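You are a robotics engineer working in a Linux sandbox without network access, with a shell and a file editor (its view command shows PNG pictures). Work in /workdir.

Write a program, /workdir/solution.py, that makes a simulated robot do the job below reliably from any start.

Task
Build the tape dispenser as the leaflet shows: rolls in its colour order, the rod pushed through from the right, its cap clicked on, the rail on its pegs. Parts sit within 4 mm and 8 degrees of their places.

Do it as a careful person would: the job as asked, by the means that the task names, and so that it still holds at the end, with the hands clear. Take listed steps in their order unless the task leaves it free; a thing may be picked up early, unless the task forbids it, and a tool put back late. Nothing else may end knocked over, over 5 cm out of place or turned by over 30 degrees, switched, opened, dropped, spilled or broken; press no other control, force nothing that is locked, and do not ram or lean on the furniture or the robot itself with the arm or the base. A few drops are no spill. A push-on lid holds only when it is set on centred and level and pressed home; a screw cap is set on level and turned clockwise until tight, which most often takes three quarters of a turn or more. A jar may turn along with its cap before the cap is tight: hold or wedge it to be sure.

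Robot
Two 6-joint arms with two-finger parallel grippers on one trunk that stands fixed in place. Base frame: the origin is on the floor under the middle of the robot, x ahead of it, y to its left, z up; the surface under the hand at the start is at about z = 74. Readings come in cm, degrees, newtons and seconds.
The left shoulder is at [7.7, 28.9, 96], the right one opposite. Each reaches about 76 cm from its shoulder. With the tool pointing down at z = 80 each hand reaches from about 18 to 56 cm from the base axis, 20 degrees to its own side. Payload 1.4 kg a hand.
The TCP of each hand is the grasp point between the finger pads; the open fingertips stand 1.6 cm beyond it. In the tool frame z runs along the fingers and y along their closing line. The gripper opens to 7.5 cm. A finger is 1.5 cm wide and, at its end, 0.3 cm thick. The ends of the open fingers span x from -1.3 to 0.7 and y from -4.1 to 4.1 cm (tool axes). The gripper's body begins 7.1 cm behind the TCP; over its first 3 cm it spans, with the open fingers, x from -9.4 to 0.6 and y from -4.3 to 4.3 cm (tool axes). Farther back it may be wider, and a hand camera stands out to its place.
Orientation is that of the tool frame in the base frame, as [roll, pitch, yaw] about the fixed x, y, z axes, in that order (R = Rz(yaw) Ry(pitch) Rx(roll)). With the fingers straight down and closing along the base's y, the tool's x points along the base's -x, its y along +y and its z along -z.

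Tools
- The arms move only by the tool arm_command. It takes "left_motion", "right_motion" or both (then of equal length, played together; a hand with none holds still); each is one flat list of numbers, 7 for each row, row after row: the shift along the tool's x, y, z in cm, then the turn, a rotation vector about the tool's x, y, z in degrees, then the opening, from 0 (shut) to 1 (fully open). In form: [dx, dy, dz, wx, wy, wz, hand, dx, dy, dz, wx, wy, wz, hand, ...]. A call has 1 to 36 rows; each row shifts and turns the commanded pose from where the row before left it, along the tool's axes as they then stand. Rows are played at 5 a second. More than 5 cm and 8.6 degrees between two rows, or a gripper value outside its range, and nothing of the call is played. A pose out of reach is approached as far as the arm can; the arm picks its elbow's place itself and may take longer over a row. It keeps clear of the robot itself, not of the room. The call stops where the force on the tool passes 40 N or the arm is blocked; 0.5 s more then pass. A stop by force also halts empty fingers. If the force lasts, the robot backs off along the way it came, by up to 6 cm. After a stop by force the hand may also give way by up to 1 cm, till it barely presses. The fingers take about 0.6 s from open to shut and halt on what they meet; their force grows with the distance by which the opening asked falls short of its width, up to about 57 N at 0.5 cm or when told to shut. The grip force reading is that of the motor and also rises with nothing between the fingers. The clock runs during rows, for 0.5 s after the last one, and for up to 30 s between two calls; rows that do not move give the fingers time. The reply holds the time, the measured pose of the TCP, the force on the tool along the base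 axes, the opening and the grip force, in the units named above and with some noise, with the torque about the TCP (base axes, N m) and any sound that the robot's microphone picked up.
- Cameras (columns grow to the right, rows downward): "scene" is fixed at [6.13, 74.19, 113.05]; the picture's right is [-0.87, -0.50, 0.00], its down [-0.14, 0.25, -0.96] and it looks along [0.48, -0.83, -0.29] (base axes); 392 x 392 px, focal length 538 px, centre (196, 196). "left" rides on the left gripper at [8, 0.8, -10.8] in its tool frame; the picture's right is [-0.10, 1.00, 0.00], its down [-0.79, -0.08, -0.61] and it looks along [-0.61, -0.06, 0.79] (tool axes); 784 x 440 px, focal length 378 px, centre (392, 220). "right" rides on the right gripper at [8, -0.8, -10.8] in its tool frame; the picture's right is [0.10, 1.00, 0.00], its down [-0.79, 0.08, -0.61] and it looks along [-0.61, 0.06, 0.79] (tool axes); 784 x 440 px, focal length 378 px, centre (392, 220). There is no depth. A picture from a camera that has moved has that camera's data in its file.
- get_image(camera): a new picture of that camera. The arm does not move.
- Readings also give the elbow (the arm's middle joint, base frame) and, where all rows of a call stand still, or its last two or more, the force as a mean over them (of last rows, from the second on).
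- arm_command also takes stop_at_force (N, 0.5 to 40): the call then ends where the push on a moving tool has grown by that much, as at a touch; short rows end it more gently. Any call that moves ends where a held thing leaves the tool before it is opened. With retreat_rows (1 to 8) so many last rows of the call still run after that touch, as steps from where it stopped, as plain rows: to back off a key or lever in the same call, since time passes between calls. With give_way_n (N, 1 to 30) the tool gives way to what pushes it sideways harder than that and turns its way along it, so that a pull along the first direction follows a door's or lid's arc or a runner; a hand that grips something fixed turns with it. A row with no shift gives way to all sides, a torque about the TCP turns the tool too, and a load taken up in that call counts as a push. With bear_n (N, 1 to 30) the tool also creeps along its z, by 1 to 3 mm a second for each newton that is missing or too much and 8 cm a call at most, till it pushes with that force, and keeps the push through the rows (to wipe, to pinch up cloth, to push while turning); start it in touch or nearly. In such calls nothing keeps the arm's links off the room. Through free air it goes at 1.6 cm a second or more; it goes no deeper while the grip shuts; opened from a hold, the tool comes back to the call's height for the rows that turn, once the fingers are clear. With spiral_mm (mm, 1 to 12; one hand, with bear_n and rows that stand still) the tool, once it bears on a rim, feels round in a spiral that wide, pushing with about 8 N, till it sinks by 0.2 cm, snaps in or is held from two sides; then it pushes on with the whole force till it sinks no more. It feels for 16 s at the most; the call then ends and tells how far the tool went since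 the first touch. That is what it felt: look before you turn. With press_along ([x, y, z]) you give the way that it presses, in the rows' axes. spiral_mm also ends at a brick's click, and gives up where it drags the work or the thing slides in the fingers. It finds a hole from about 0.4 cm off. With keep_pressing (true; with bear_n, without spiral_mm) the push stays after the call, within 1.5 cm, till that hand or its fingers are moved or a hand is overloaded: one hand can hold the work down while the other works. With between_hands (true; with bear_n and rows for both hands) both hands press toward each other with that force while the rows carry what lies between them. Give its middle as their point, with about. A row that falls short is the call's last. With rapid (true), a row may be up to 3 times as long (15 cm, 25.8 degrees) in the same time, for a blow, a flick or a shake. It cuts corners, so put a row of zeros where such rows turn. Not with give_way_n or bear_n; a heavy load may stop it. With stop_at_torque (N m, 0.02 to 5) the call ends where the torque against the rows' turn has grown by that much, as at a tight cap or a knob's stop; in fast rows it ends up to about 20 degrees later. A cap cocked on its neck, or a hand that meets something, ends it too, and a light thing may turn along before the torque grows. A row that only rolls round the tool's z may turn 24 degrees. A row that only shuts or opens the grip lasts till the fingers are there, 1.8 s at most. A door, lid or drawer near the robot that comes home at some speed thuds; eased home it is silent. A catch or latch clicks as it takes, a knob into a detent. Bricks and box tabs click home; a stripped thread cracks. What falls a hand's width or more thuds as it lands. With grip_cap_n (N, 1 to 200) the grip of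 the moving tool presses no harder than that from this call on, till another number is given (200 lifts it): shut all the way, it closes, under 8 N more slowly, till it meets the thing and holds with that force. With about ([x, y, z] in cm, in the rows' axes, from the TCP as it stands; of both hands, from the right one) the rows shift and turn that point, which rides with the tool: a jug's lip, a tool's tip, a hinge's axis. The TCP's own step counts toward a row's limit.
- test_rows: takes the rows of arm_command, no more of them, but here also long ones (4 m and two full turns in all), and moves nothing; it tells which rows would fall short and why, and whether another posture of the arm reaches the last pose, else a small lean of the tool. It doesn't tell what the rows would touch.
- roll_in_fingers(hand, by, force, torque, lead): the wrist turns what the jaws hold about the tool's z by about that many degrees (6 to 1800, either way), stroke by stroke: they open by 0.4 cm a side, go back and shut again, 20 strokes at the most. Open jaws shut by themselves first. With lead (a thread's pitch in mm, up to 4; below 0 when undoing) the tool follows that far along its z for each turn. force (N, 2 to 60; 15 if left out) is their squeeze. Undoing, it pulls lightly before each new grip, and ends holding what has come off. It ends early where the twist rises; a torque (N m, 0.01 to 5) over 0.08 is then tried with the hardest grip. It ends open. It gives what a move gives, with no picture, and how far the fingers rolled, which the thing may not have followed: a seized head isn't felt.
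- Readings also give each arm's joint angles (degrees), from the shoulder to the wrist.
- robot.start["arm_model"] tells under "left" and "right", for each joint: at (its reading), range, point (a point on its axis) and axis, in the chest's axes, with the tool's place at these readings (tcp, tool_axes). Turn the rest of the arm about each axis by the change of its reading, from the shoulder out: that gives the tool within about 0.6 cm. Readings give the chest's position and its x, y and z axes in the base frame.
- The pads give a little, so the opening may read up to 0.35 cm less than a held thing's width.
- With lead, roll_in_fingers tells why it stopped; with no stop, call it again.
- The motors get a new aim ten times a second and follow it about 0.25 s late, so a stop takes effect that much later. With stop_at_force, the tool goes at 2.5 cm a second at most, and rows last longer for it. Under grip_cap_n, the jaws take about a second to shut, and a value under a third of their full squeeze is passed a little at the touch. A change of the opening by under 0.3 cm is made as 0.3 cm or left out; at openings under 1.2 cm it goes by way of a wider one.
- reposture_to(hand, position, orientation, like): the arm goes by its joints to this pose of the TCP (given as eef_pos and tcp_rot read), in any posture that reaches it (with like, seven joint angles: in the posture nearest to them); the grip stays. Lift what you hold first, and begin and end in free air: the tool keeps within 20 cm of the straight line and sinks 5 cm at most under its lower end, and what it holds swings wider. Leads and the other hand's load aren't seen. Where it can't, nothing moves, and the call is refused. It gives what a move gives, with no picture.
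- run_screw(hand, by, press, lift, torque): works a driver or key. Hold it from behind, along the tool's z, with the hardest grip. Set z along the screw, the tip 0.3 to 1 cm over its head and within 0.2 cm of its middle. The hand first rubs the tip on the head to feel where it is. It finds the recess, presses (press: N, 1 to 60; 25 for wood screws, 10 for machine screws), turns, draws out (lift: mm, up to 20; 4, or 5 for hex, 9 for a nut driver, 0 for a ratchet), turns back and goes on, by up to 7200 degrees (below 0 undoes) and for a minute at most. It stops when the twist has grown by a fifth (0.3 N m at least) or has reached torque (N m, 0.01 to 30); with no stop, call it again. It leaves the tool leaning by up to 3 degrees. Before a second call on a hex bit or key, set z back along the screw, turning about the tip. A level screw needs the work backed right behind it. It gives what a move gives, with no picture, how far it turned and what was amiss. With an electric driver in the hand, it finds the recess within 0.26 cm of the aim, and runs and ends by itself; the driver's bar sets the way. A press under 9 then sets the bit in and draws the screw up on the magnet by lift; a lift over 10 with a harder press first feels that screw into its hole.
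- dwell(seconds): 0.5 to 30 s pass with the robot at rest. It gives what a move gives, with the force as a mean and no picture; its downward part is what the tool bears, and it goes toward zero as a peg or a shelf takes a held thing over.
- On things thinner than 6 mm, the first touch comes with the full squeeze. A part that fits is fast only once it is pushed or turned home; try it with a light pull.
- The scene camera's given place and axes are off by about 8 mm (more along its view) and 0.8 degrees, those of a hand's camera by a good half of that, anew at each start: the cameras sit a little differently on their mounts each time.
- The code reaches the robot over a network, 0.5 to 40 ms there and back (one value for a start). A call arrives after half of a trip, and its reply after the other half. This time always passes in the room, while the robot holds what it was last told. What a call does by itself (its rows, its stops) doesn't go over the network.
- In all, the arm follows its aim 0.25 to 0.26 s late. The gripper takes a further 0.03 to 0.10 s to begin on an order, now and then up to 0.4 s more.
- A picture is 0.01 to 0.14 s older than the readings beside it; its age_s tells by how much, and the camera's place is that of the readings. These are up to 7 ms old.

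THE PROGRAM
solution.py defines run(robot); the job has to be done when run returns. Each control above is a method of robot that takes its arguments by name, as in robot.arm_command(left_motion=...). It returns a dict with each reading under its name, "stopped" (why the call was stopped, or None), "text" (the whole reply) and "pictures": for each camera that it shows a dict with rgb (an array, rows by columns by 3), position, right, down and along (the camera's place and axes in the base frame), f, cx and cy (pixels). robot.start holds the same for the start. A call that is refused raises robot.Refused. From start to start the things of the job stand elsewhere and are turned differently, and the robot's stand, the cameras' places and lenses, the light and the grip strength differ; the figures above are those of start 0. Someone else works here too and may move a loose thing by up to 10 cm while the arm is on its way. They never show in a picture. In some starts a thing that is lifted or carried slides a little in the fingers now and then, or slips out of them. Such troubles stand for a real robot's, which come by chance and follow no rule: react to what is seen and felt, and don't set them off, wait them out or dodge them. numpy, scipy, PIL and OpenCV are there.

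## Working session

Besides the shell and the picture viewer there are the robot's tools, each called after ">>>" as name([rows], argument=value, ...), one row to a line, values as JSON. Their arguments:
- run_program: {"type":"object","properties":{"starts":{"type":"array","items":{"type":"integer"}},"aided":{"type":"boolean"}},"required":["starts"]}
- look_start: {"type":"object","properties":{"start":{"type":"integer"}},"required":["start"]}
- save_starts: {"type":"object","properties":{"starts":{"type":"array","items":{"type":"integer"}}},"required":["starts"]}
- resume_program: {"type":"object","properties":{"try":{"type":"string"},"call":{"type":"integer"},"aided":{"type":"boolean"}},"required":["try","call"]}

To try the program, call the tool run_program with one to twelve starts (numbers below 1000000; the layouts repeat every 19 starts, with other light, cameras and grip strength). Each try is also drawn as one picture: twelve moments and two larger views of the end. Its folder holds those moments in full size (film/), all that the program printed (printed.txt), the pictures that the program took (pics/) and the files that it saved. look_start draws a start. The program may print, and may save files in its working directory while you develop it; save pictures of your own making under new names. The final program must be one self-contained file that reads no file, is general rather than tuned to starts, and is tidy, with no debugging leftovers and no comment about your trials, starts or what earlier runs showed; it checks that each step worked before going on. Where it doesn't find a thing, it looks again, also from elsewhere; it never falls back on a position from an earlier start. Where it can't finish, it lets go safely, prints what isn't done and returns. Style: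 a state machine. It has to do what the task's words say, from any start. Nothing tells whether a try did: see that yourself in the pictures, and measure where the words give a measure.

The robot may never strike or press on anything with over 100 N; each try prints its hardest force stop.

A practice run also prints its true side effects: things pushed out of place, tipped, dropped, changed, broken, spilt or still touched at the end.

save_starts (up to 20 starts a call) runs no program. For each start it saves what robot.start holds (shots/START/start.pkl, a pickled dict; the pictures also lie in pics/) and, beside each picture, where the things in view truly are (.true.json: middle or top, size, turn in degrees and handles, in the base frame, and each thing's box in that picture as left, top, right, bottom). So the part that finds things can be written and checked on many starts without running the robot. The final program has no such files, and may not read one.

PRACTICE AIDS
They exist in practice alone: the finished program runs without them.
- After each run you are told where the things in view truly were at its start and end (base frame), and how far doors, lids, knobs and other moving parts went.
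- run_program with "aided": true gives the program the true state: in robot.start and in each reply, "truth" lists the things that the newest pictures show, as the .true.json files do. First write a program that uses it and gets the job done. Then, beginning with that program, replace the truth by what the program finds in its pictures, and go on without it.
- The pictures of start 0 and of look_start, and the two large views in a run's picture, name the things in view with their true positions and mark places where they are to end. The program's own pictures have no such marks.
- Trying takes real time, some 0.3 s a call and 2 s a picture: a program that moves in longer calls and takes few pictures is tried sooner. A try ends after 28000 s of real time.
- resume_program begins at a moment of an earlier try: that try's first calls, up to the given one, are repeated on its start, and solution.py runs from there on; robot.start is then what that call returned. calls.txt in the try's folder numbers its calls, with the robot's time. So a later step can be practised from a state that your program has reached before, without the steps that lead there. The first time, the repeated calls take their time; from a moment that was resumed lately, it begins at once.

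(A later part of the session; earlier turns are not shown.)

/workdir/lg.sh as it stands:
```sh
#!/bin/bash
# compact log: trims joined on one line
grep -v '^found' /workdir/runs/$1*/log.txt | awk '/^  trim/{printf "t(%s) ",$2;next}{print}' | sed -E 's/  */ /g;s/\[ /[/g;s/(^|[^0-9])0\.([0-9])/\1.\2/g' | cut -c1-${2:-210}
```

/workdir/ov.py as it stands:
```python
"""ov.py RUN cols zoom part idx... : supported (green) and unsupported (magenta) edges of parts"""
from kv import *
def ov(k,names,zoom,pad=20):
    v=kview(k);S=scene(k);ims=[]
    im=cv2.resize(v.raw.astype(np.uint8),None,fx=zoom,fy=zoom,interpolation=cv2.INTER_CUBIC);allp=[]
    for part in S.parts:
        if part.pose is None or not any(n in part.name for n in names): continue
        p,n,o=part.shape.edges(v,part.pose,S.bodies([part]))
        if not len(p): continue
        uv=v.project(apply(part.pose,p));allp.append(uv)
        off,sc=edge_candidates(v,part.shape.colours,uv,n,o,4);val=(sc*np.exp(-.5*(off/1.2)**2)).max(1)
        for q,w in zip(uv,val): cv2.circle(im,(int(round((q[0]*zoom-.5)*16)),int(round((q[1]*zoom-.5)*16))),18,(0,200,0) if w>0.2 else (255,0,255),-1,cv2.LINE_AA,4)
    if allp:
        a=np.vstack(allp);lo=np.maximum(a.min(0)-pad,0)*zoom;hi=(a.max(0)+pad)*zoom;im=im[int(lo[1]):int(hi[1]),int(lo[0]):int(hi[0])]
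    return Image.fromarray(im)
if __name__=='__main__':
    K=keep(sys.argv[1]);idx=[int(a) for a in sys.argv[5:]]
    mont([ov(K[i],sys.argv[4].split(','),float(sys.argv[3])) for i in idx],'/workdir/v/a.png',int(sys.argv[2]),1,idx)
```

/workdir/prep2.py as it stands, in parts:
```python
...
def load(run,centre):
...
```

```bash
cd /workdir && ./lg.sh 066_start99 120 | grep -n TROUBLE | head -3; ./lg.sh 066_start99 120 | awk '/== set_divider/{n++} n>=1' | grep -E '^(==|track|guided|seated|TROUBLE|relocate base)|look' | sed -E 's/.*(look [0-9]+).*/\1/' | tr '\n' ';' | sed 's/;==/\n==/g' | grep -v '== recover' | head -12 | cut -c1-900; echo; ./lg.sh 066_start98 150 | sed -n '/== home_rod/,/== set_cap/p' | grep -E '^(==|pressed|rod at|TROUBLE|track|gripped)'
```

```text
210:TROUBLE set_divider the divider does not go into its slot
275:TROUBLE set_divider the divider does not go into its slot
820:TROUBLE set_rail the rail does not go onto its pegs
== set_divider call 61 t 163.70;look 17;look 18;track [.04 .12 -.08] .61 72 ;look 19;track [.01 -.14 -.29] .67 73 ;look 20;track [.06 .04 -.24] .69 70 ;look 21;track [-.06 -.07 .16] .90 70 ;guided [.06 -.08 .24 -.21 -.1 .22];look 22;track [-.05 -.02 .32] .96 45 ;seated divider [-.04 .02 .04 -.09 .1 -.18] .93 142
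== set_divider call 87 t 216.90;look 23;look 24;track [-.02 -.07 .16] .86 91 .0/.00;look 25;track [.01 0. .09] .80 87 .0/.00;look 26;track [-.01 -.01 .02] .87 87 .0/.00;look 27;track [0. .01 -.03] .89 85 .0/.00;look 28;track [.02 .04 -.18] .74 84 .0/.00;look 29;track [.03 -.02 -.25] .76 83 .0/.00;guided [.11 -.1 .22 -.25 -.1 .1 ];look 30;track [-.05 .04 .3 ] .83 59 -.4/.92;seated divider [-.07 -.02 -.03 .34 -.04 -.12] .91 141
== set_divider call 122 t 284.40;look 31;look 32;track [.01 -.04 -.07] .78 83 .0/.00 .0/.00;look 33;track [0. .04 .12] .78 89 .0/.00 -3.7/.00;look 34;track [-.02 -.02 -.05] .82 88 .0/.00 .0/.00;guided [.12 -.12 .36 .2 -.06 .03];look 35;track [.02 0. .48] .86 73 -3.4/.95 -.3/.93;seated divider [-.06 -.01 -.03 .26 .06 -.16] .89 141
== set_divider call 142 t 328.90;look 36;look 37;track [.02 0. -.32] .85 80 .0/.00 .0/.00 -3.8/1.00;look 38;track [0. -.03 .01] .89 84 -4.2/1.00 .0/.00 -3.6/.98;guided [.05 -.15 .27 .09 -.2 .18];look 39;track [.01 .07 .23] .94 89 -3.8/1.00 -3.9/.95 -.3/.94;seated divider [-.04 -.04 -.05 .62 .05 -.01] .87 141
== set_divider call 160 t 371.20;look 40;look 41;track [.03 -.12 -.01] .87 89 -4.7/1.00 .0/.00 -4.3/.98 .0/.00;look 42;track [-.02 -.01 -.11] .75 87 -4.6/1.00 .0/.00 -4.4/1.00 .0/.00;guided [.2 -.13 .18 0. 0. .07];look 43;track [.03 .07 .31] .88 101 -4.1/.98 -3.9/1.00 -3.7/.95 -3.4/1.00;seated divider [-0. -.03 -.04 .39 .08 -.07] .91 141
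== set_divider call 177 t 411.20;look 44;look 45;track [.04 .03 -.07] .86 147 .2/.98 -3.7/.97 -4.4/1.00 -3.5/1.00 .0/.00;look 46;track [.07 -.01 -.24] .79 151 -.0/.97 -3.7/.98 -4.2/1.00 -3.5/1.00 .0/.00;guided [.03 -.26 1.22 -.49 .1 .24];guided [.05 -.05 .21 -.16 -.25 .07];look 47;track [0. 0. -.02] .85 138 -.0/.98 -3.9/.98 -4.0/1.00 -3.6/.97 .0/.00;look 48;track [-.06 .01 .03] .97 131 -.5/.98 -3.7/.98 -4.2/1.00 -3.4/.94 .0/.00;look 49;track [-.03 0. .04] .96 123 -.3/.98 -3.8/.97 -4.2/1.00 -3.5/.93 .0/.00;guided [.18 -.24 1.12 -.32 -.38 .5 ];guided [.06 -.13 .25 -.41 -.51 .12];look 50;track [.08 -0. -.02] .88 113 -3.7/.96 -3.9/1.00 -3.8/1.00 -.6/.00 .0/.00;look 51;track [-.01 -0. 0. ] .89 118 .4/.98 -3.4/.98 -3.9/1.00 -3.5/1.00 .0/.00;look 52;track [-.01 -0. .03] .93 113 -3.9/.96 -3.7/1.00 -4.3/1.00 -2.6/1.00 .0/.00;guided [.05 -.23 1.11 -.92 -.12 .18];guided [.1 -.12 .18 -.47 -.26 .03];
== survey call 216 t 492.30;look 53;look 54;look 55;look 56;look 57;look 58;look 59;look 60;look 61;look 62;relocate base [-.09 .01 0. 0. 0. -.32] .91 1709
== set_divider call 239 t 549.20;look 63;track [.04 -.01 .43] .94 143 .0/1.00 -3.3/.98 -4.0/.98 -3.4/.98 .0/.00;look 64;track [.07 .01 .41] .90 107 -.5/.97 -3.4/1.00 -4.1/1.00 .0/.00 .0/.00;look 65;track [.02 0. -.18] .92 106 .8/1.00 -3.4/1.00 -4.0/1.00 .0/.00 .0/.00;look 66;track [-0. -0. -.07] .94 106 .2/.95 -3.5/1.00 -3.9/1.00 .0/.00 .0/.00;guided [.09 -.26 1.19 -.64 -.52 .11];guided [.03 -.02 -.03 .01 -.16 -.03];look 67;track [.01 -0. -.14] .83 103 1.0/.96 -3.2/1.00 -3.9/1.00 .0/.00 .0/.00;look 68;track [-.02 .01 .36] .93 98 .4/.98 -2.9/.97 -3.5/1.00 .0/.00 .0/.00;look 69;track [-.01 -.01 .02] .89 106 .3/.98 -3.0/1.00 -3.8/1.00 .0/.00 .0/.00;guided [.16 -.56 1.17 -1.48 -.5 -.14];guided [.11 -.11 -0. -.17 -.21 .06];look 70;track [-.01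 .01 -.04] .93 94 .5/.96 .9/.94 -3.3/1.00 .0/.00 .0/.00;look 71;track [.01 .02 .17] .84 86 1.0/.81 .0/.00 -1.7/1.00 .0/.00 .0/.00;guided [.14 -.47 1.26 -
== survey call 267 t 596.80;look 72;look 73;look 74;look 75;look 76;look 77;look 78;look 79;look 80;look 81;relocate base [-.1 -.03 0. 0. 0. -.97] .89 1712
== set_divider call 290 t 654.10;look 82;track [.07 -.01 .25] .94 126 -.2/1.00 -3.4/.98 -4.3/1.00 -3.3/1.00 .0/.00;look 83;track [0. .06 .61] .88 67 .0/.00 .0/.00 .0/.00 .0/.00 .0/.00;look 84;track [-0. -.21 .12] .75 77 .0/.00 .0/.00 -5.8/.00 .0/.00 .0/.00;look 85;track [-0. -.01 -0. ] .80 75 .0/.00 .0/.00 -7.0/.00 .0/.00 .0/.00;guided [.19 -.23 .25 -.43 -.52 -.44];look 86;track [-.04 .02 -1.04] .95 63 -3.6/.91 .4/.98 -2.4/1.00 -4.1/.98 -4.3/.98;seated divider [-.08 -.16 -.09 2.8 .07 .21] .94 120
== set_roll call 306 t 682.70;look 87;look 88;track [-.1 .15 0. ] 1.00 28 -.1/.94 -.1/.96 -.0/.96 5.3/1.00 -.3/.93 -.0/.99;look 89;track [.05 0. -.01] 1.00 94 -.3/.95 -.0/.97 .0/.94 5.3/1.00 -.3/.96 .0/.99;guided [.02 .24 -.05 .55 -.21 -.44];guided [.04 .28 .25 .45 -.48 -.16];look 90;track [-0. 0. .01] .80 97 -5.7/.99 -.1/.94 5.3/.98 5.4/1.00 -.2/.93 -.3/.90;seated purple roll [-.05 .23 .07 -.62 .05 -.11] .93 89
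== set_roll call 323 t 714.20;look 91;look 92;track [.01 -.02 -.03] .95 78 -5.5/1.00 -.1/.93 5.3/.94 5.2/.99 -.2/.94 -.2/.97;look 93;track [-0. -0. .06] .91 91 -5.4/.99 -.1/.94 5.3/.97 5.2/1.00 -.1/.90 -.0/.97;guided [-.07 .23 .21 .45 -.25 .09];guided [-.02 .12 .14 -.11 .03 .42];look 94;track [-0. .02 -.02] .84 85 5.1/.95 -5.1/1.00 5.2/.88 5.4/.97 -.0/.94 .0/.91;seated blue roll [-.08 -.19 .05 .23 -.02 .12] .99 89

== home_rod call 504 t 842.10
track [-.01 -.01 .02] 1.00 87 .6/.96 -.8/1.00 -.1/.82 .3/.88 .6/1.00 -.2/.90
gripped .40 58.50 [-.03 -.01 -.1 -.12 .21 .2 ]
pressed 10 steps .0 N short .81 False
track [0. .02 -.04] 1.00 237 .6/.93 -1.6/.91 .1/.83 .8/.89 1.1/.99 -.5/.90
rod at [-.15 -.21 -.34 -1.05 .43 -.13]
pressed 4 steps .0 N short .64 False
track [0. -0. -0.] 1.00 249 .6/.94 -1.6/.90 .1/.73 .6/.88 1.2/1.00 -.4/.88
rod at [-.11 -.2 -.17 -.16 -.12 .15]
TROUBLE home_rod the rod does not go home
== recover call 534 t 872.80
== survey call 537 t 876.70
== home_rod call 549 t 908.20
track [0. .02 .07] .99 80 .6/.97 -2.5/1.00 -.1/.83 -.2/.96 1.2/1.00 -4.4/.99
gripped .40 59.00 [-.1 -.03 -.17 -.02 .08 .07]
pressed 4 steps .0 N short .35 False
track [-0. -0. -.04] 1.00 257 .6/.99 -2.2/.89 .2/.84 -1.5/.79 -.8/1.00 -.0/.89
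rod at [-.11 .09 -.19 -.23 .68 -.21]
== set_cap call 568 t 932.00
```

```bash
cd /workdir && ./lg.sh 066_start98 190 | sed -n '/== home_rod/,/== recover/p' | grep -E '^( vice|STOP|pressed)' | head -24; python3 ov.py 066_start99 2 1.3 base,div 46 49; python3 - <<'E'
import pickle
T=pickle.load(open('/workdir/runs/066_start98/trace.pkl','rb'))
for t in T:
    if 'short' in t['text']:
        print(t['hand'],t['time'],t['q'].round(1),t['aims'][-1].round(1),t['text'][:330].replace('\n',' '))
E
```

```text
 vice .0 4.0 -3.56 .00 [-.01 -.02 -.17 -.44] [-.05 .01 -.36 .01] [2.6, -3.5, .9] 
 vice 5.6 4.0 -3.47 .00 [-.06 -.01 .18 -.75] [-.11 -.09 -.35 .06] [4.6, -8.6, .6] 
 vice 9.2 4.0 -3.42 .00 [-.08 0. .28 -.79] [-.14 -.14 -.43 .04] [-7.5, -14.0, .7] 
 vice 12.1 4.0 -3.05 .00 [-.02 .14 .29 -.45] [-.17 -.21 -.44 -.05] [1.1, -12.8, -.1] 
 vice 12.7 4.0 -2.73 .00 [.01 .15 .03 -.32] [-.17 -.22 -.44 -.05] [-5.7, -14.7, 1.0] 
 vice 13.6 4.0 -2.19 .00 [.09 .2 .24 -.02] [-.2 -.23 -.53 -.09] [-8.7, -14.6, .5] 
 vice 13.7 4.0 -1.69 .00 [.13 .16 .23 .15] [-.2 -.24 -.41 -.07] [-5.1, -15.2, -.3] 
 vice 13.9 4.0 -1.09 .00 [-.01 .21 .25 -.21] [-.18 -.25 -.32 -.05] [-6.8, -17.3, 1.6] 
 vice 13.9 4.0 -.39 .00 [.06 .19 .4 -.11] [-.19 -.25 -.42 -.08] [-5.4, -16.5, -.7] 
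 vice 13.7 4.0 -.16 .00 [.03 .18 .46 -.07] [-.2 -.24 -.42 -.08] [-.7, -15.1, .2] 
STOP stopped in row 3 (left hand): the arm was blocked (arm near the other arm); the commanded pose is now the measured one time: 864.9
 vice 14.6 4.0 -.58 .00 [-.16 -0. -.96 -.25] [-.1 .03 -.07 -.11] [.8, -.1, .5] 
pressed 10 steps .0 N short .81 False
 vice .0 .0 -.24 .00 [-.16 -.07 -.76 -.17] [.01 -.02 .09 .1 ] [-.7, -1.4, 2.8] 
 vice .0 4.0 -.14 .00 [-.15 -.03 -.85 -.35] [-.07 -.03 -.43 -.01] [1.9, -1.6, 3.0] 
 vice 7.2 4.0 -.02 .00 [-.05 .02 -.09 -.46] [-.16 -.11 -.52 -.15] [-.9, -8.9, 1.8] 
 vice 9.7 4.0 .06 .00 [-.02 .04 .07 -.52] [-.18 -.14 -.51 -.15] [-.2, -11.9, 2.0] 
 vice 12.4 4.0 .11 .00 [-0. .06 .14 -.59] [-.23 -.2 -.61 -.17] [-5.1, -16.9, 1.8] 
STOP stopped in row 2 (left hand): the arm was blocked (arm near the other arm); the commanded pose is now the measured one time: 871.7
 vice 14.2 4.0 -.40 .00 [-.27 -.01 -1.09 -.39] [-.11 .03 -.17 -.19] [.0, -1.4, .5] 
pressed 4 steps .0 N short .64 False
 vice .0 .0 -.28 .00 [-0. -.06 -.15 -.01] [-.02 .01 .01 -0. ] [-1.0, .3, 2.0] 
 vice .0 4.0 -.03 .00 [-.23 -.06 .36 -.52] [-.07 -.06 -.22 .05] [-1.0, -4.6, .1] 
 vice 5.6 4.0 .05 .00 [-.2 .03 .01 -.5 ] [-.11 -.12 -.3 -.07] [-8.0, -10.7, .7] 
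```

View /workdir/v/a.png

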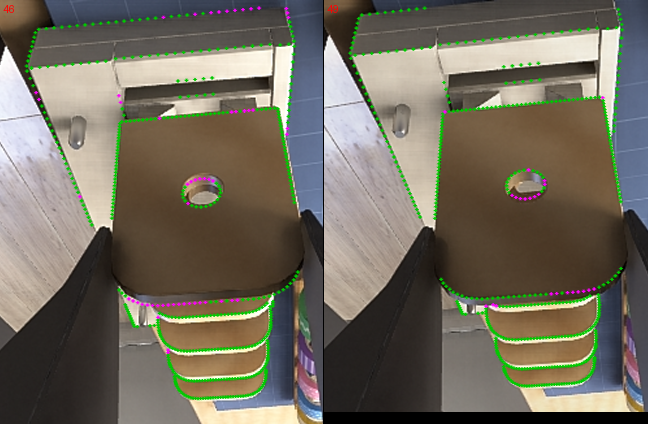

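```bash
cd /workdir && ls && wc -l src/*.py && cat src/a_head.py src/c_view.py
```

```text
build.py
camstat.py
core.py
dbg.py
dims.py
e1.py
ed1.py
ed10.py
ed2.py
ed3.py
ed4.py
ed5.py
ed6.py
ed7.py
ed8.py
ed9.py
fake.py
fin.py
final_065.py
final_try.py
fit1.py
fl.sh
grid.py
kin.py
kv.py
ld.py
lg.sh
lib0.py
lib1.py
lint.py
meas.py
mont.py
ov.py
p11.py
pics
plot.py
prep.py
prep2.py
r1.py
r2.py
runs
shots
slides.py
solution.py
src
src_bak1
src_bak2
src_bak3
src_bak4
src_bak5
start0
t1.py
t10.py
t11.py
t12.py
t13.py
t14.py
t15.py
t16.py
t17.py
t18.py
t19.py
t2.py
t20.py
t21.py
t22.py
t23.py
t24.py
t25.py
t26.py
t27.py
t28.py
t29.py
t3.py
t30.py
t31.py
t32.py
t33.py
t34.py
t35.py
t36.py
t37.py
t38.py
t39.py
t4.py
t40.py
t41.py
t42.py
t43.py
t44.py
t45.py
t46.py
t47.py
t48.py
t49.py
t5.py
t50.py
t51.py
t52.py
t53.py
t54.py
t55.py
t56.py
t57.py
t6.py
t60.py
t61.pkl
t61.py
t62.py
t63.py
t64.py
t65.py
t65a.pkl
t65b.pkl
t66.py
t67.py
t68.py
t69.py
t7.py
t70.py
t71.py
t72.py
t73.py
t74.pkl
t74.py
t75.py
t76.py
t8.py
t9.py
v
why.py
x1.py
x10.py
x2.py
x3.py
x4.py
x5.py
x6.py
x7.py
x8.py
x9.py
xdev.py
xdrop.py
xf.py
xland.py
xrail.py
xrec.py
xs.py
xstop.py
   190 src/a_head.py
   151 src/b_kin.py
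   247 src/c_view.py
   169 src/d_fit.py
   132 src/e_parts.py
   322 src/f_arm.py
    86 src/g_find.py
   192 src/h_scene.py
   327 src/i_hands.py
   489 src/j_job.py
  2305 total
"""Builds the washi tape dispenser from its leaflet with two soft arms.

All lengths are in cm. Work is done in the frame of the blue board: origin in the middle of
its top, x away from the robot, y to the left. The board's printed grid gives the true pose
of a hand camera in every picture, and the parts are located by fitting their outlines.
"""
import collections
import contextlib
import itertools

import cv2
import numpy as np
from scipy.spatial import ConvexHull

EYE = np.eye(3)
X, Y, Z = EYE


np.set_printoptions(precision=2, suppress=True, linewidth=200)  #dev
LOG, KEEP, TRACE = [], [], []  #dev
def note(*a): LOG.append(" ".join("%.2f" % x if isinstance(x, float) else str(x) for x in a))  #dev
class Trouble(Exception):
    """A step did not work; the state machine looks again and decides what to do."""


# ---------------------------------------------------------------- geometry

def cross(a, b):
    return np.array([a[1] * b[2] - a[2] * b[1], a[2] * b[0] - a[0] * b[2], a[0] * b[1] - a[1] * b[0]])


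def unit(v):
    return v / max(np.linalg.norm(v), 1e-12)


def turn(w):
    """Rotation matrix of a rotation vector in radians."""
    return cv2.Rodrigues(np.asarray(w, float))[0]


def rotvec(R):
    w = np.array([R[2, 1] - R[1, 2], R[0, 2] - R[2, 0], R[1, 0] - R[0, 1]]) / 2
    s, c = np.linalg.norm(w), (np.trace(R) - 1) / 2
    if s < 1e-3 and c < 0:
        return cv2.Rodrigues(np.ascontiguousarray(R))[0].ravel()
    return w * (np.arctan2(s, c) / s if s > 1e-9 else 1.0)


def frame(R=EYE, p=(0, 0, 0)):
    T = np.eye(4)
    T[:3, :3], T[:3, 3] = R, p
    return T


def shift(x=0.0, y=0.0, z=0.0):
    return frame(p=(x, y, z))


def spin(axis, degrees):
    return frame(turn(np.asarray(axis) * np.radians(degrees)))


def flat(x, y, yaw, z=0.0):
    return shift(x, y, z) @ spin(Z, yaw)


def inverse(T):
    return frame(T[:3, :3].T, -T[:3, :3].T @ T[:3, 3])


def apply(T, points):
    return np.asarray(points, float) @ T[:3, :3].T + T[:3, 3]


def difference(A, B):
    """Shift and rotation vector, in the outer axes, that take pose A to pose B."""
    return np.concatenate([B[:3, 3] - A[:3, 3], rotvec(B[:3, :3] @ A[:3, :3].T)])


def nudge(T, d):
    return frame(turn(d[3:]) @ T[:3, :3], T[:3, 3] + d[:3])


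def apart(A, B):
    """Distance in cm and angle in degrees between two poses."""
    d = difference(A, B)
    return np.linalg.norm(d[:3]), np.degrees(np.linalg.norm(d[3:]))


def between(A, B, speed):
    """Poses on the straight way from A to B, one for each row of a move at that speed in cm/s."""
    way, (far, angle) = difference(A, B), apart(A, B)
    return [nudge(A, s * way) for s in np.linspace(0, 1, int(max(far * 5 / speed, angle / 4)) + 2)[1:]]


def yaw_of(T):
    return np.degrees(np.arctan2(-T[0, 1], T[1, 1]))


def levelled(T):
    """The pose turned about its own y axis till its x axis is level."""
    return T @ spin(Y, np.degrees(np.arctan2(T[2, 0], T[2, 2])))


def wrap(degrees, period=360.0):
    return (degrees + period / 2) % period - period / 2


def angle_about(axis, a, b):
    return np.arctan2(axis @ cross(a, b), a @ b - (a @ axis) * (b @ axis))


def square_up(M):
    u, _, v = np.linalg.svd(np.asarray(M, float))
    return u @ v


def box(x, y, z):
    return np.array(list(itertools.product(x, y, z)), float)


def ring(radius, y, count=24, centre=(0.0, 0.0)):
    """Points of a circle about an axis along y."""
    a = np.arange(count) * 2 * np.pi / count
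    return np.c_[centre[0] + radius * np.cos(a), np.full(count, y), centre[1] + radius * np.sin(a)]


def drum(radius, y0, y1, count=24):
    return np.vstack([ring(radius, y0, count), ring(radius, y1, count)])


class Solid:
    """A convex body."""

    def __init__(self, points):
        points = np.asarray(points, float)
        hull = ConvexHull(points)
        self.points = points[hull.vertices]
        self.planes = np.unique(hull.equations.round(5), axis=0)
        self.centre = self.points.mean(0)
        self.radius = np.linalg.norm(self.points - self.centre, axis=1).max()
        edges = [points[hull.simplices[i, k - 1]] - points[hull.simplices[i, k - 2]]
                 for i, row in enumerate(hull.neighbors) for k, j in enumerate(row)
                 if hull.equations[i, :3] @ hull.equations[j, :3] < 0.9999]
        directions = []
        for edge in map(unit, sorted(edges, key=lambda e: -e @ e)):
            if len(directions) < 6 and all(abs(edge @ d) < 0.999 for d in directions):
                directions.append(edge)
        self.directions = np.array(directions)

    def gap(self, other, pose):
        """Lower bound of the distance to another body at a pose in this one's frame; negative in overlap."""
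        R = pose[:3, :3]
        crossed = np.cross(self.directions[:, None], other.directions @ R.T).reshape(-1, 3)
        lengths = np.linalg.norm(crossed, axis=1)
        points = apply(pose, other.points)
        axes = np.vstack([self.planes[:, :3], other.planes[:, :3] @ R.T, unit(points.mean(0) - self.centre),
                          crossed[lengths > 0.05] / lengths[lengths > 0.05, None]])
        mine, theirs = self.points @ axes.T, points @ axes.T
        return max((theirs.min(0) - mine.max(0)).max(), (mine.min(0) - theirs.max(0)).max())

    def blocks(self, eye, points, margin):
        """Which of the sight lines from the eye to the points pass through the body."""
        height = self.planes[:, :3] @ eye + self.planes[:, 3] - margin
        rate = (points - eye) @ self.planes[:, :3].T
        t = -height / np.where(np.abs(rate) < 1e-9, 1e-9, rate)
        enter = np.where(rate < 0, t, 0).max(1)
        leave = np.where(rate >= 0, t, 1).min(1)
        return enter < leave


def clearance(these, those, enough=3.0):
    """The least distance between two lists of (solid, pose), or `enough` if it is more."""
    if not these or not those:
        return enough
    a, b = (np.array([[*apply(T, s.centre), s.radius] for s, T in group]) for group in (these, those))
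    bounds = np.linalg.norm(a[:, None, :3] - b[:, :3], axis=2) - a[:, None, 3] - b[:, 3]
    least = enough
    for i, j in zip(*np.unravel_index(np.argsort(bounds, axis=None), bounds.shape)):
        if bounds[i, j] >= least:
            break
        relative = inverse(these[i][1]) @ those[j][1]
        for one, other, T in ((these[i][0], those[j][0], relative), (those[j][0], these[i][0], inverse(relative))):
            if (one.planes @ np.r_[apply(T, other.centre), 1]).max() - other.radius >= least:
                break
        else:
            least = min(least, these[i][0].gap(those[j][0], relative))
    return least


# ---------------------------------------------------------------- pictures

GRID = 2.0
BOARD = np.array([17.0, 43.0])
MAT_COLOUR = np.array([101.0, 120.0, 158.0])


def ground(points):
    """The level of the board, or of the table round it, under these points."""
    return -0.8 * (np.abs(points[..., :2]) > BOARD + 0.5).any(-1)


def sample(image, uv):
    """Bilinear samples at pixel coordinates; zero outside the picture."""
    points = (uv.reshape(-1, 2) - 0.5).clip(-9999, 9999).astype(np.float32)
    padded = np.zeros((-(-max(len(points), 1) // 1000) * 1000, 2), np.float32)
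    padded[:len(points)] = points
    out = cv2.remap(image, padded.reshape(-1, 1000, 2), None, cv2.INTER_LINEAR, borderValue=0)
    channels = image.shape[2:]
    return out.reshape((-1,) + channels)[:len(points)].reshape(uv.shape[:-1] + channels).astype(np.float32)


def ramp(value, low, high):
    return np.clip((value - low) / (high - low), 0, 1)


def square(size):
    return np.ones((size, size), np.uint8)


def band(value, low, high, soft):
    return ramp(value, low - soft, low + soft) * (1 - ramp(value, high - soft, high + soft))


class Shades:
    """The colours of a picture, scaled so that the mat has about its standard colour."""

    def __init__(self, raw):
        self.raw, self.gain = raw.astype(np.float32), np.ones(3, np.float32)
        small = cv2.GaussianBlur(self.raw, (0, 0), 2)[::4, ::4] + 4
        r, g, b = cv2.split(small)
        mat = (b > 1.33 * r) & (b > 1.15 * g) & (g > r) & (g < 1.4 * r) & (b > 80)
        if mat.sum() >= 300:
            gain = (MAT_COLOUR + 4) / np.median(small[mat], axis=0)
            self.gain[:] = gain[1] * (gain / gain[1]) ** 0.6
        r, g, b = cv2.split(np.log(cv2.GaussianBlur(self.raw * self.gain, (0, 0), 1.0) + 8))
        self.warm, self.tint, self.light = r - b, r + b - 2 * g, g - float(np.log(MAT_COLOUR[1] + 8))
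        self.hue, self.chroma = np.degrees(np.arctan2(self.tint, self.warm)), np.hypot(self.tint, self.warm)

    def hued(self, low, high, chroma):
        half = (high - low) / 2
        outside = ramp(np.abs(wrap(self.hue - low - half)), half - 3, half + 3)
        return (1 - outside) * ramp(self.chroma, 0.8 * chroma, 1.2 * chroma)


COLOURS = {
    "mat": lambda s: s.hued(143, 179, 0.24) * (1 - ramp(s.chroma, 0.6, 0.7)) * ramp(s.light, -1.3, -1.0),
    "white": lambda s: band(s.warm, -0.17, 0.24, 0.05) * band(s.tint, -0.17, 0.14, 0.04) * ramp(s.light, -0.6, -0.3),
    "steel": lambda s: band(s.warm, -0.2, 0.4, 0.05) * band(s.tint, -0.17, 0.14, 0.04) * ramp(s.light, -0.6, -0.3),
    "wood": lambda s: np.maximum(s.hued(-22, 20, 0.25), s.hued(-50, 20, 0.13) * ramp(s.raw[..., 0], 240, 250)),
    "table": lambda s: ramp(s.warm, -0.1, 0.1),
    "glare": lambda s: ramp(s.light, 0.3, 0.5) * (1 - ramp(s.chroma, 0.15, 0.3)),
    "dark": lambda s: band(s.warm, -0.33, 0.33, 0.05) * (1 - ramp(s.light, 0.0, 0.25)),
    "red": lambda s: s.hued(26, 56, 0.42),
    "pink": lambda s: s.hued(56, 93, 0.17),
    "purple": lambda s: s.hued(95, 136, 0.24),
    "blue": lambda s: np.maximum(s.hued(180, 228, 0.2), s.hued(162, 200, 0.62)),
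    "green": lambda s: s.hued(234, 292, 0.22),
    "yellow": lambda s: s.hued(298, 338, 0.2),
}


class View:
    """One picture of a hand camera, with the camera's pose and the fingers in front of it."""

    def __init__(self, picture):
        self.raw = np.ascontiguousarray(np.asarray(picture["rgb"])[..., :3], np.uint8)
        self.f, self.centre = picture["f"], np.array([picture["cx"], picture["cy"]])
        self.size = np.array(self.raw.shape[1::-1])
        self.given = frame(square_up(np.array([picture[k] for k in ("right", "down", "along")]).T), picture["position"])
        self.pose, self.fixed, self.fingers, self.tool = None, False, [], None
        shades = Shades(self.raw)
        self.gain, self.uncovered = shades.gain, None
        self.maps = {colour: (255 * rule(shades) + 0.5).astype(np.uint8) for colour, rule in COLOURS.items()}

    def stand(self, tool, mount, width):
        """Sets the pose of the hand that took the picture."""
        self.tool, self.pose = tool, tool @ mount
        self.fingers = finger_solids(tool, width) + [(PALM, tool)]

    def map(self, colour):
        """How much each pixel looks like that material, from 0 to 1."""
        return self.maps[colour].astype(np.float32) / 255

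    def likeness(self, colour, uv):
        """The same, at these pixel coordinates."""
        return sample(self.maps[colour], uv) / 255

    def rays(self, uv):
        return np.c_[(uv - self.centre) / self.f, np.ones(len(uv))]

    def project(self, points, pose=None):
        local = apply(inverse(self.pose if pose is None else pose), points)
        return self.centre + self.f * local[..., :2] / np.maximum(local[..., 2:], 0.5)

    def inside(self, uv, border=2):
        return ((uv > border) & (uv < self.size - border)).all(-1)

    def onto(self, uv, z, pose=None):
        """Where the sight lines of these pixels meet the level z."""
        pose = self.pose if pose is None else pose
        rays = self.rays(uv) @ pose[:3, :3].T
        return pose[:3, 3] + rays * ((z - pose[2, 3]) / np.minimum(rays[:, 2], -1e-3))[:, None]

    def clear(self):
        """The pixels that the hands do not cover."""
        if self.uncovered is None:
            mask = np.ones(self.raw.shape[:2], np.uint8)
            for solid, T in self.fingers:
                points = apply(T, solid.points)
                if apply(inverse(self.pose), points)[:, 2].max() > 2:
                    cv2.fillConvexPoly(mask, cv2.convexHull(self.project(points).clip(-9999, 9999).astype(np.int32)), 0)
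            self.uncovered = cv2.erode(mask, square(11))
        return self.uncovered

    def hidden(self, points, others=(), margin=0.12, fingers=True):
        """Which points lie behind the fingers or behind one of the (solid, pose) pairs."""
        eye, out = self.pose[:3, 3], np.zeros(len(points), bool)
        rays = points - eye
        rays = rays / np.linalg.norm(rays, axis=1, keepdims=True)
        for solid, T in itertools.chain(self.fingers if fingers else (), others):
            middle = apply(T, solid.centre) - eye
            close = middle @ middle - np.maximum(rays @ middle, 0) ** 2 < (solid.radius + 3 * abs(margin)) ** 2
            if close.any():
                back = inverse(T)
                out[close] |= solid.blocks(apply(back, eye), apply(back, points[close]), margin)
        return out


def grid_points(view):
    """Sub-pixel points on the mat's thin bright lines, with the lines' normals."""
    mat = cv2.morphologyEx((view.map("mat") > 0.5).astype(np.uint8), cv2.MORPH_CLOSE, square(3))
    mat = cv2.erode(mat, square(7), borderValue=0) > 0
    if mat.sum() < 2000:
        return np.zeros((0, 2)), np.zeros((0, 2))
    grey = cv2.GaussianBlur(np.log(view.raw[..., :2].sum(2, np.float32) + 30), (0, 0), 1.1)
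    gx, gy = (cv2.Sobel(grey, cv2.CV_32F, i, 1 - i) / 8 for i in (1, 0))
    xx, xy, yy = (cv2.Sobel(grey, cv2.CV_32F, i, 2 - i) / 4 for i in (2, 1, 0))
    angle = np.arctan2(cv2.GaussianBlur(2 * gx * gy, (0, 0), 3), cv2.GaussianBlur(gx * gx - gy * gy, (0, 0), 3)) / 2
    nx, ny = np.cos(angle), np.sin(angle)
    crest = -(xx * nx * nx + 2 * xy * nx * ny + yy * ny * ny)
    offset = (gx * nx + gy * ny) / np.maximum(crest, 1e-6)
    on = mat & (crest > max(2.6 * np.median(np.abs((xx - yy)[mat])), 0.002)) & (np.abs(offset) < 0.6)
    rows, columns = np.nonzero(on)
    normals = np.c_[nx[on], ny[on]]
    return np.c_[columns, rows] + 0.5 + normals * offset[on][:, None], normals


def grid_fix(view, guess):
    """The camera's pose from the grid, true up to whole cells; None if the grid is not clear."""
    uv, normals = grid_points(view)
    if len(uv) < 200:
        return None
    R, t, rays = guess[:3, :3], guess[:3, 3], view.rays(uv)
    planes = np.cross(rays, np.c_[-normals[:, 1], normals[:, 0], np.zeros(len(uv))])
    planes /= np.linalg.norm(planes, axis=1, keepdims=True)
    for scale in (0.2, 0.15, 0.1, 0.07, 0.05):
        turned = planes @ R.T
        along = np.abs(turned[:, :2]).argmin(1)
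        error, J = turned[np.arange(len(uv)), along], np.cross(turned, EYE[along])[:, 2]
        weighted = J / (1 + (error / scale) ** 2) ** 2
        R = turn(-Z * (weighted @ error) / (weighted @ J + 0.3)) @ R
    keep = (np.abs(error) < 0.17) & (rays @ R[2] < -0.3 * np.linalg.norm(rays, axis=1))
    rays, across = rays[keep], 1 - along[keep]
    if min((across == 0).sum(), (across == 1).sum()) < 50:
        return None
    index = np.arange(len(rays))
    few = np.concatenate([index[across == k][::max(1, (across == k).sum() // 350)] for k in (0, 1)])
    heights = t[2] + np.arange(-2.5, 2.51, 0.1)

    def regularity(rotation):
        d = rays[few] @ rotation.T
        waves = np.exp(-2j * np.pi / GRID * heights[:, None] * d[np.arange(len(few)), across[few]] / d[:, 2])
        sums = np.array([waves[:, across[few] == k].mean(1) for k in (0, 1)])
        i = np.abs(sums).sum(0).argmax()
        return np.abs(sums[:, i]).sum(), rotation, heights[i], -np.angle(sums[:, i]) * GRID / 2 / np.pi

    def most_regular(rotations):
        return max(map(regularity, rotations), key=lambda result: result[0])

    for tilts in ((0,), np.arange(-4, 5) * 0.026):
        best = most_regular(turn([a, b, 0]) @ R for a in tilts for b in tilts)
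        for step in (0.02, 0.01, 0.005):
            for _ in range(4):
                tried = most_regular(turn(s * step * a) @ best[1] for a in EYE for s in (1, -1))
                if tried[0] <= best[0]:
                    break
                best = tried
        if best[0] > 1.7:
            break
    _, R, height, phase = best
    t = np.r_[phase + GRID * np.round((t[:2] - phase) / GRID), height]
    for scale in (5, 4, 3, 2, 1.5, 1, 0.7, 0.5, 0.5):
        d = rays @ R.T
        on_line = t - d * (t[2] / d[:, 2])[:, None]
        on_line[index, across] = np.round(on_line[index, across] / GRID) * GRID
        direction = EYE[1 - across]
        planes = np.cross(on_line - t, direction)
        pixels = view.f / np.linalg.norm((planes @ R)[:, :2], axis=1)
        error = (planes * d).sum(1) * pixels
        J = np.c_[-np.cross(direction, d), np.cross(d, planes)] * pixels[:, None]
        weighted = J.T / (1 + (error / scale) ** 2) ** 2
        information = weighted @ J + np.diag([1, 1, 1, 100, 100, 100])
        step = -np.linalg.solve(information, weighted @ error)
        t, R = t + step[:3], turn(step[3:]) @ R
    good = np.abs(error) < 1
    clear = min(good[across == k].mean() for k in (0, 1)) > 0.6
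    if not clear or np.sqrt(np.diag(np.linalg.inv(information))[:3].max()) > 0.1:
        return None
    return frame(R, t)


def edge_cells(view, pose):
    """By how many cells the pose is off along x and along y, where a rim of the board shows it."""
    mat = cv2.morphologyEx(view.map("mat"), cv2.MORPH_CLOSE, square(3)) * view.clear()
    table = view.map("table") * view.clear()
    _, labels, stats, _ = cv2.connectedComponentsWithStats((cv2.erode(mat, square(7)) > 0.5).astype(np.uint8))
    u, v = np.meshgrid(np.arange(4, view.size[0], 8), np.arange(4, view.size[1], 8))
    solid = (labels[v, u] > 0) & (stats[labels[v, u], 4] > 2500)
    ground = view.onto(np.c_[u[solid], v[solid]], 0, pose)
    ground = ground[np.linalg.norm(ground - pose[:3, 3], axis=1) < 3 * pose[2, 3]]
    cells = [None, None]
    for k in (0, 1) if len(ground) > 50 else ():
        best = 8.0
        run = np.arange(ground[:, 1 - k].min(), ground[:, 1 - k].max(), 0.5)
        for sign in (1, -1):
            outer = np.sort(sign * ground[:, k])[-4]
            for rim in 1 + GRID * (np.floor((outer - 1) / GRID) + np.arange(3)):
                points = np.zeros((3, len(run), 3))
                points[..., 1 - k], points[..., k] = run, sign * (rim + np.array([[-0.45], [0.45], [1.5]]))
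                uv = view.project(points, pose)
                length = 0.5 * (sample(mat, uv[0]) * (1 - sample(mat, uv[1])) * sample(table, uv[2]) > 0.5).sum()
                if length > best:
                    best, cells[k] = length, int(round(sign * (BOARD[k] - rim) / GRID))
    return cells
```

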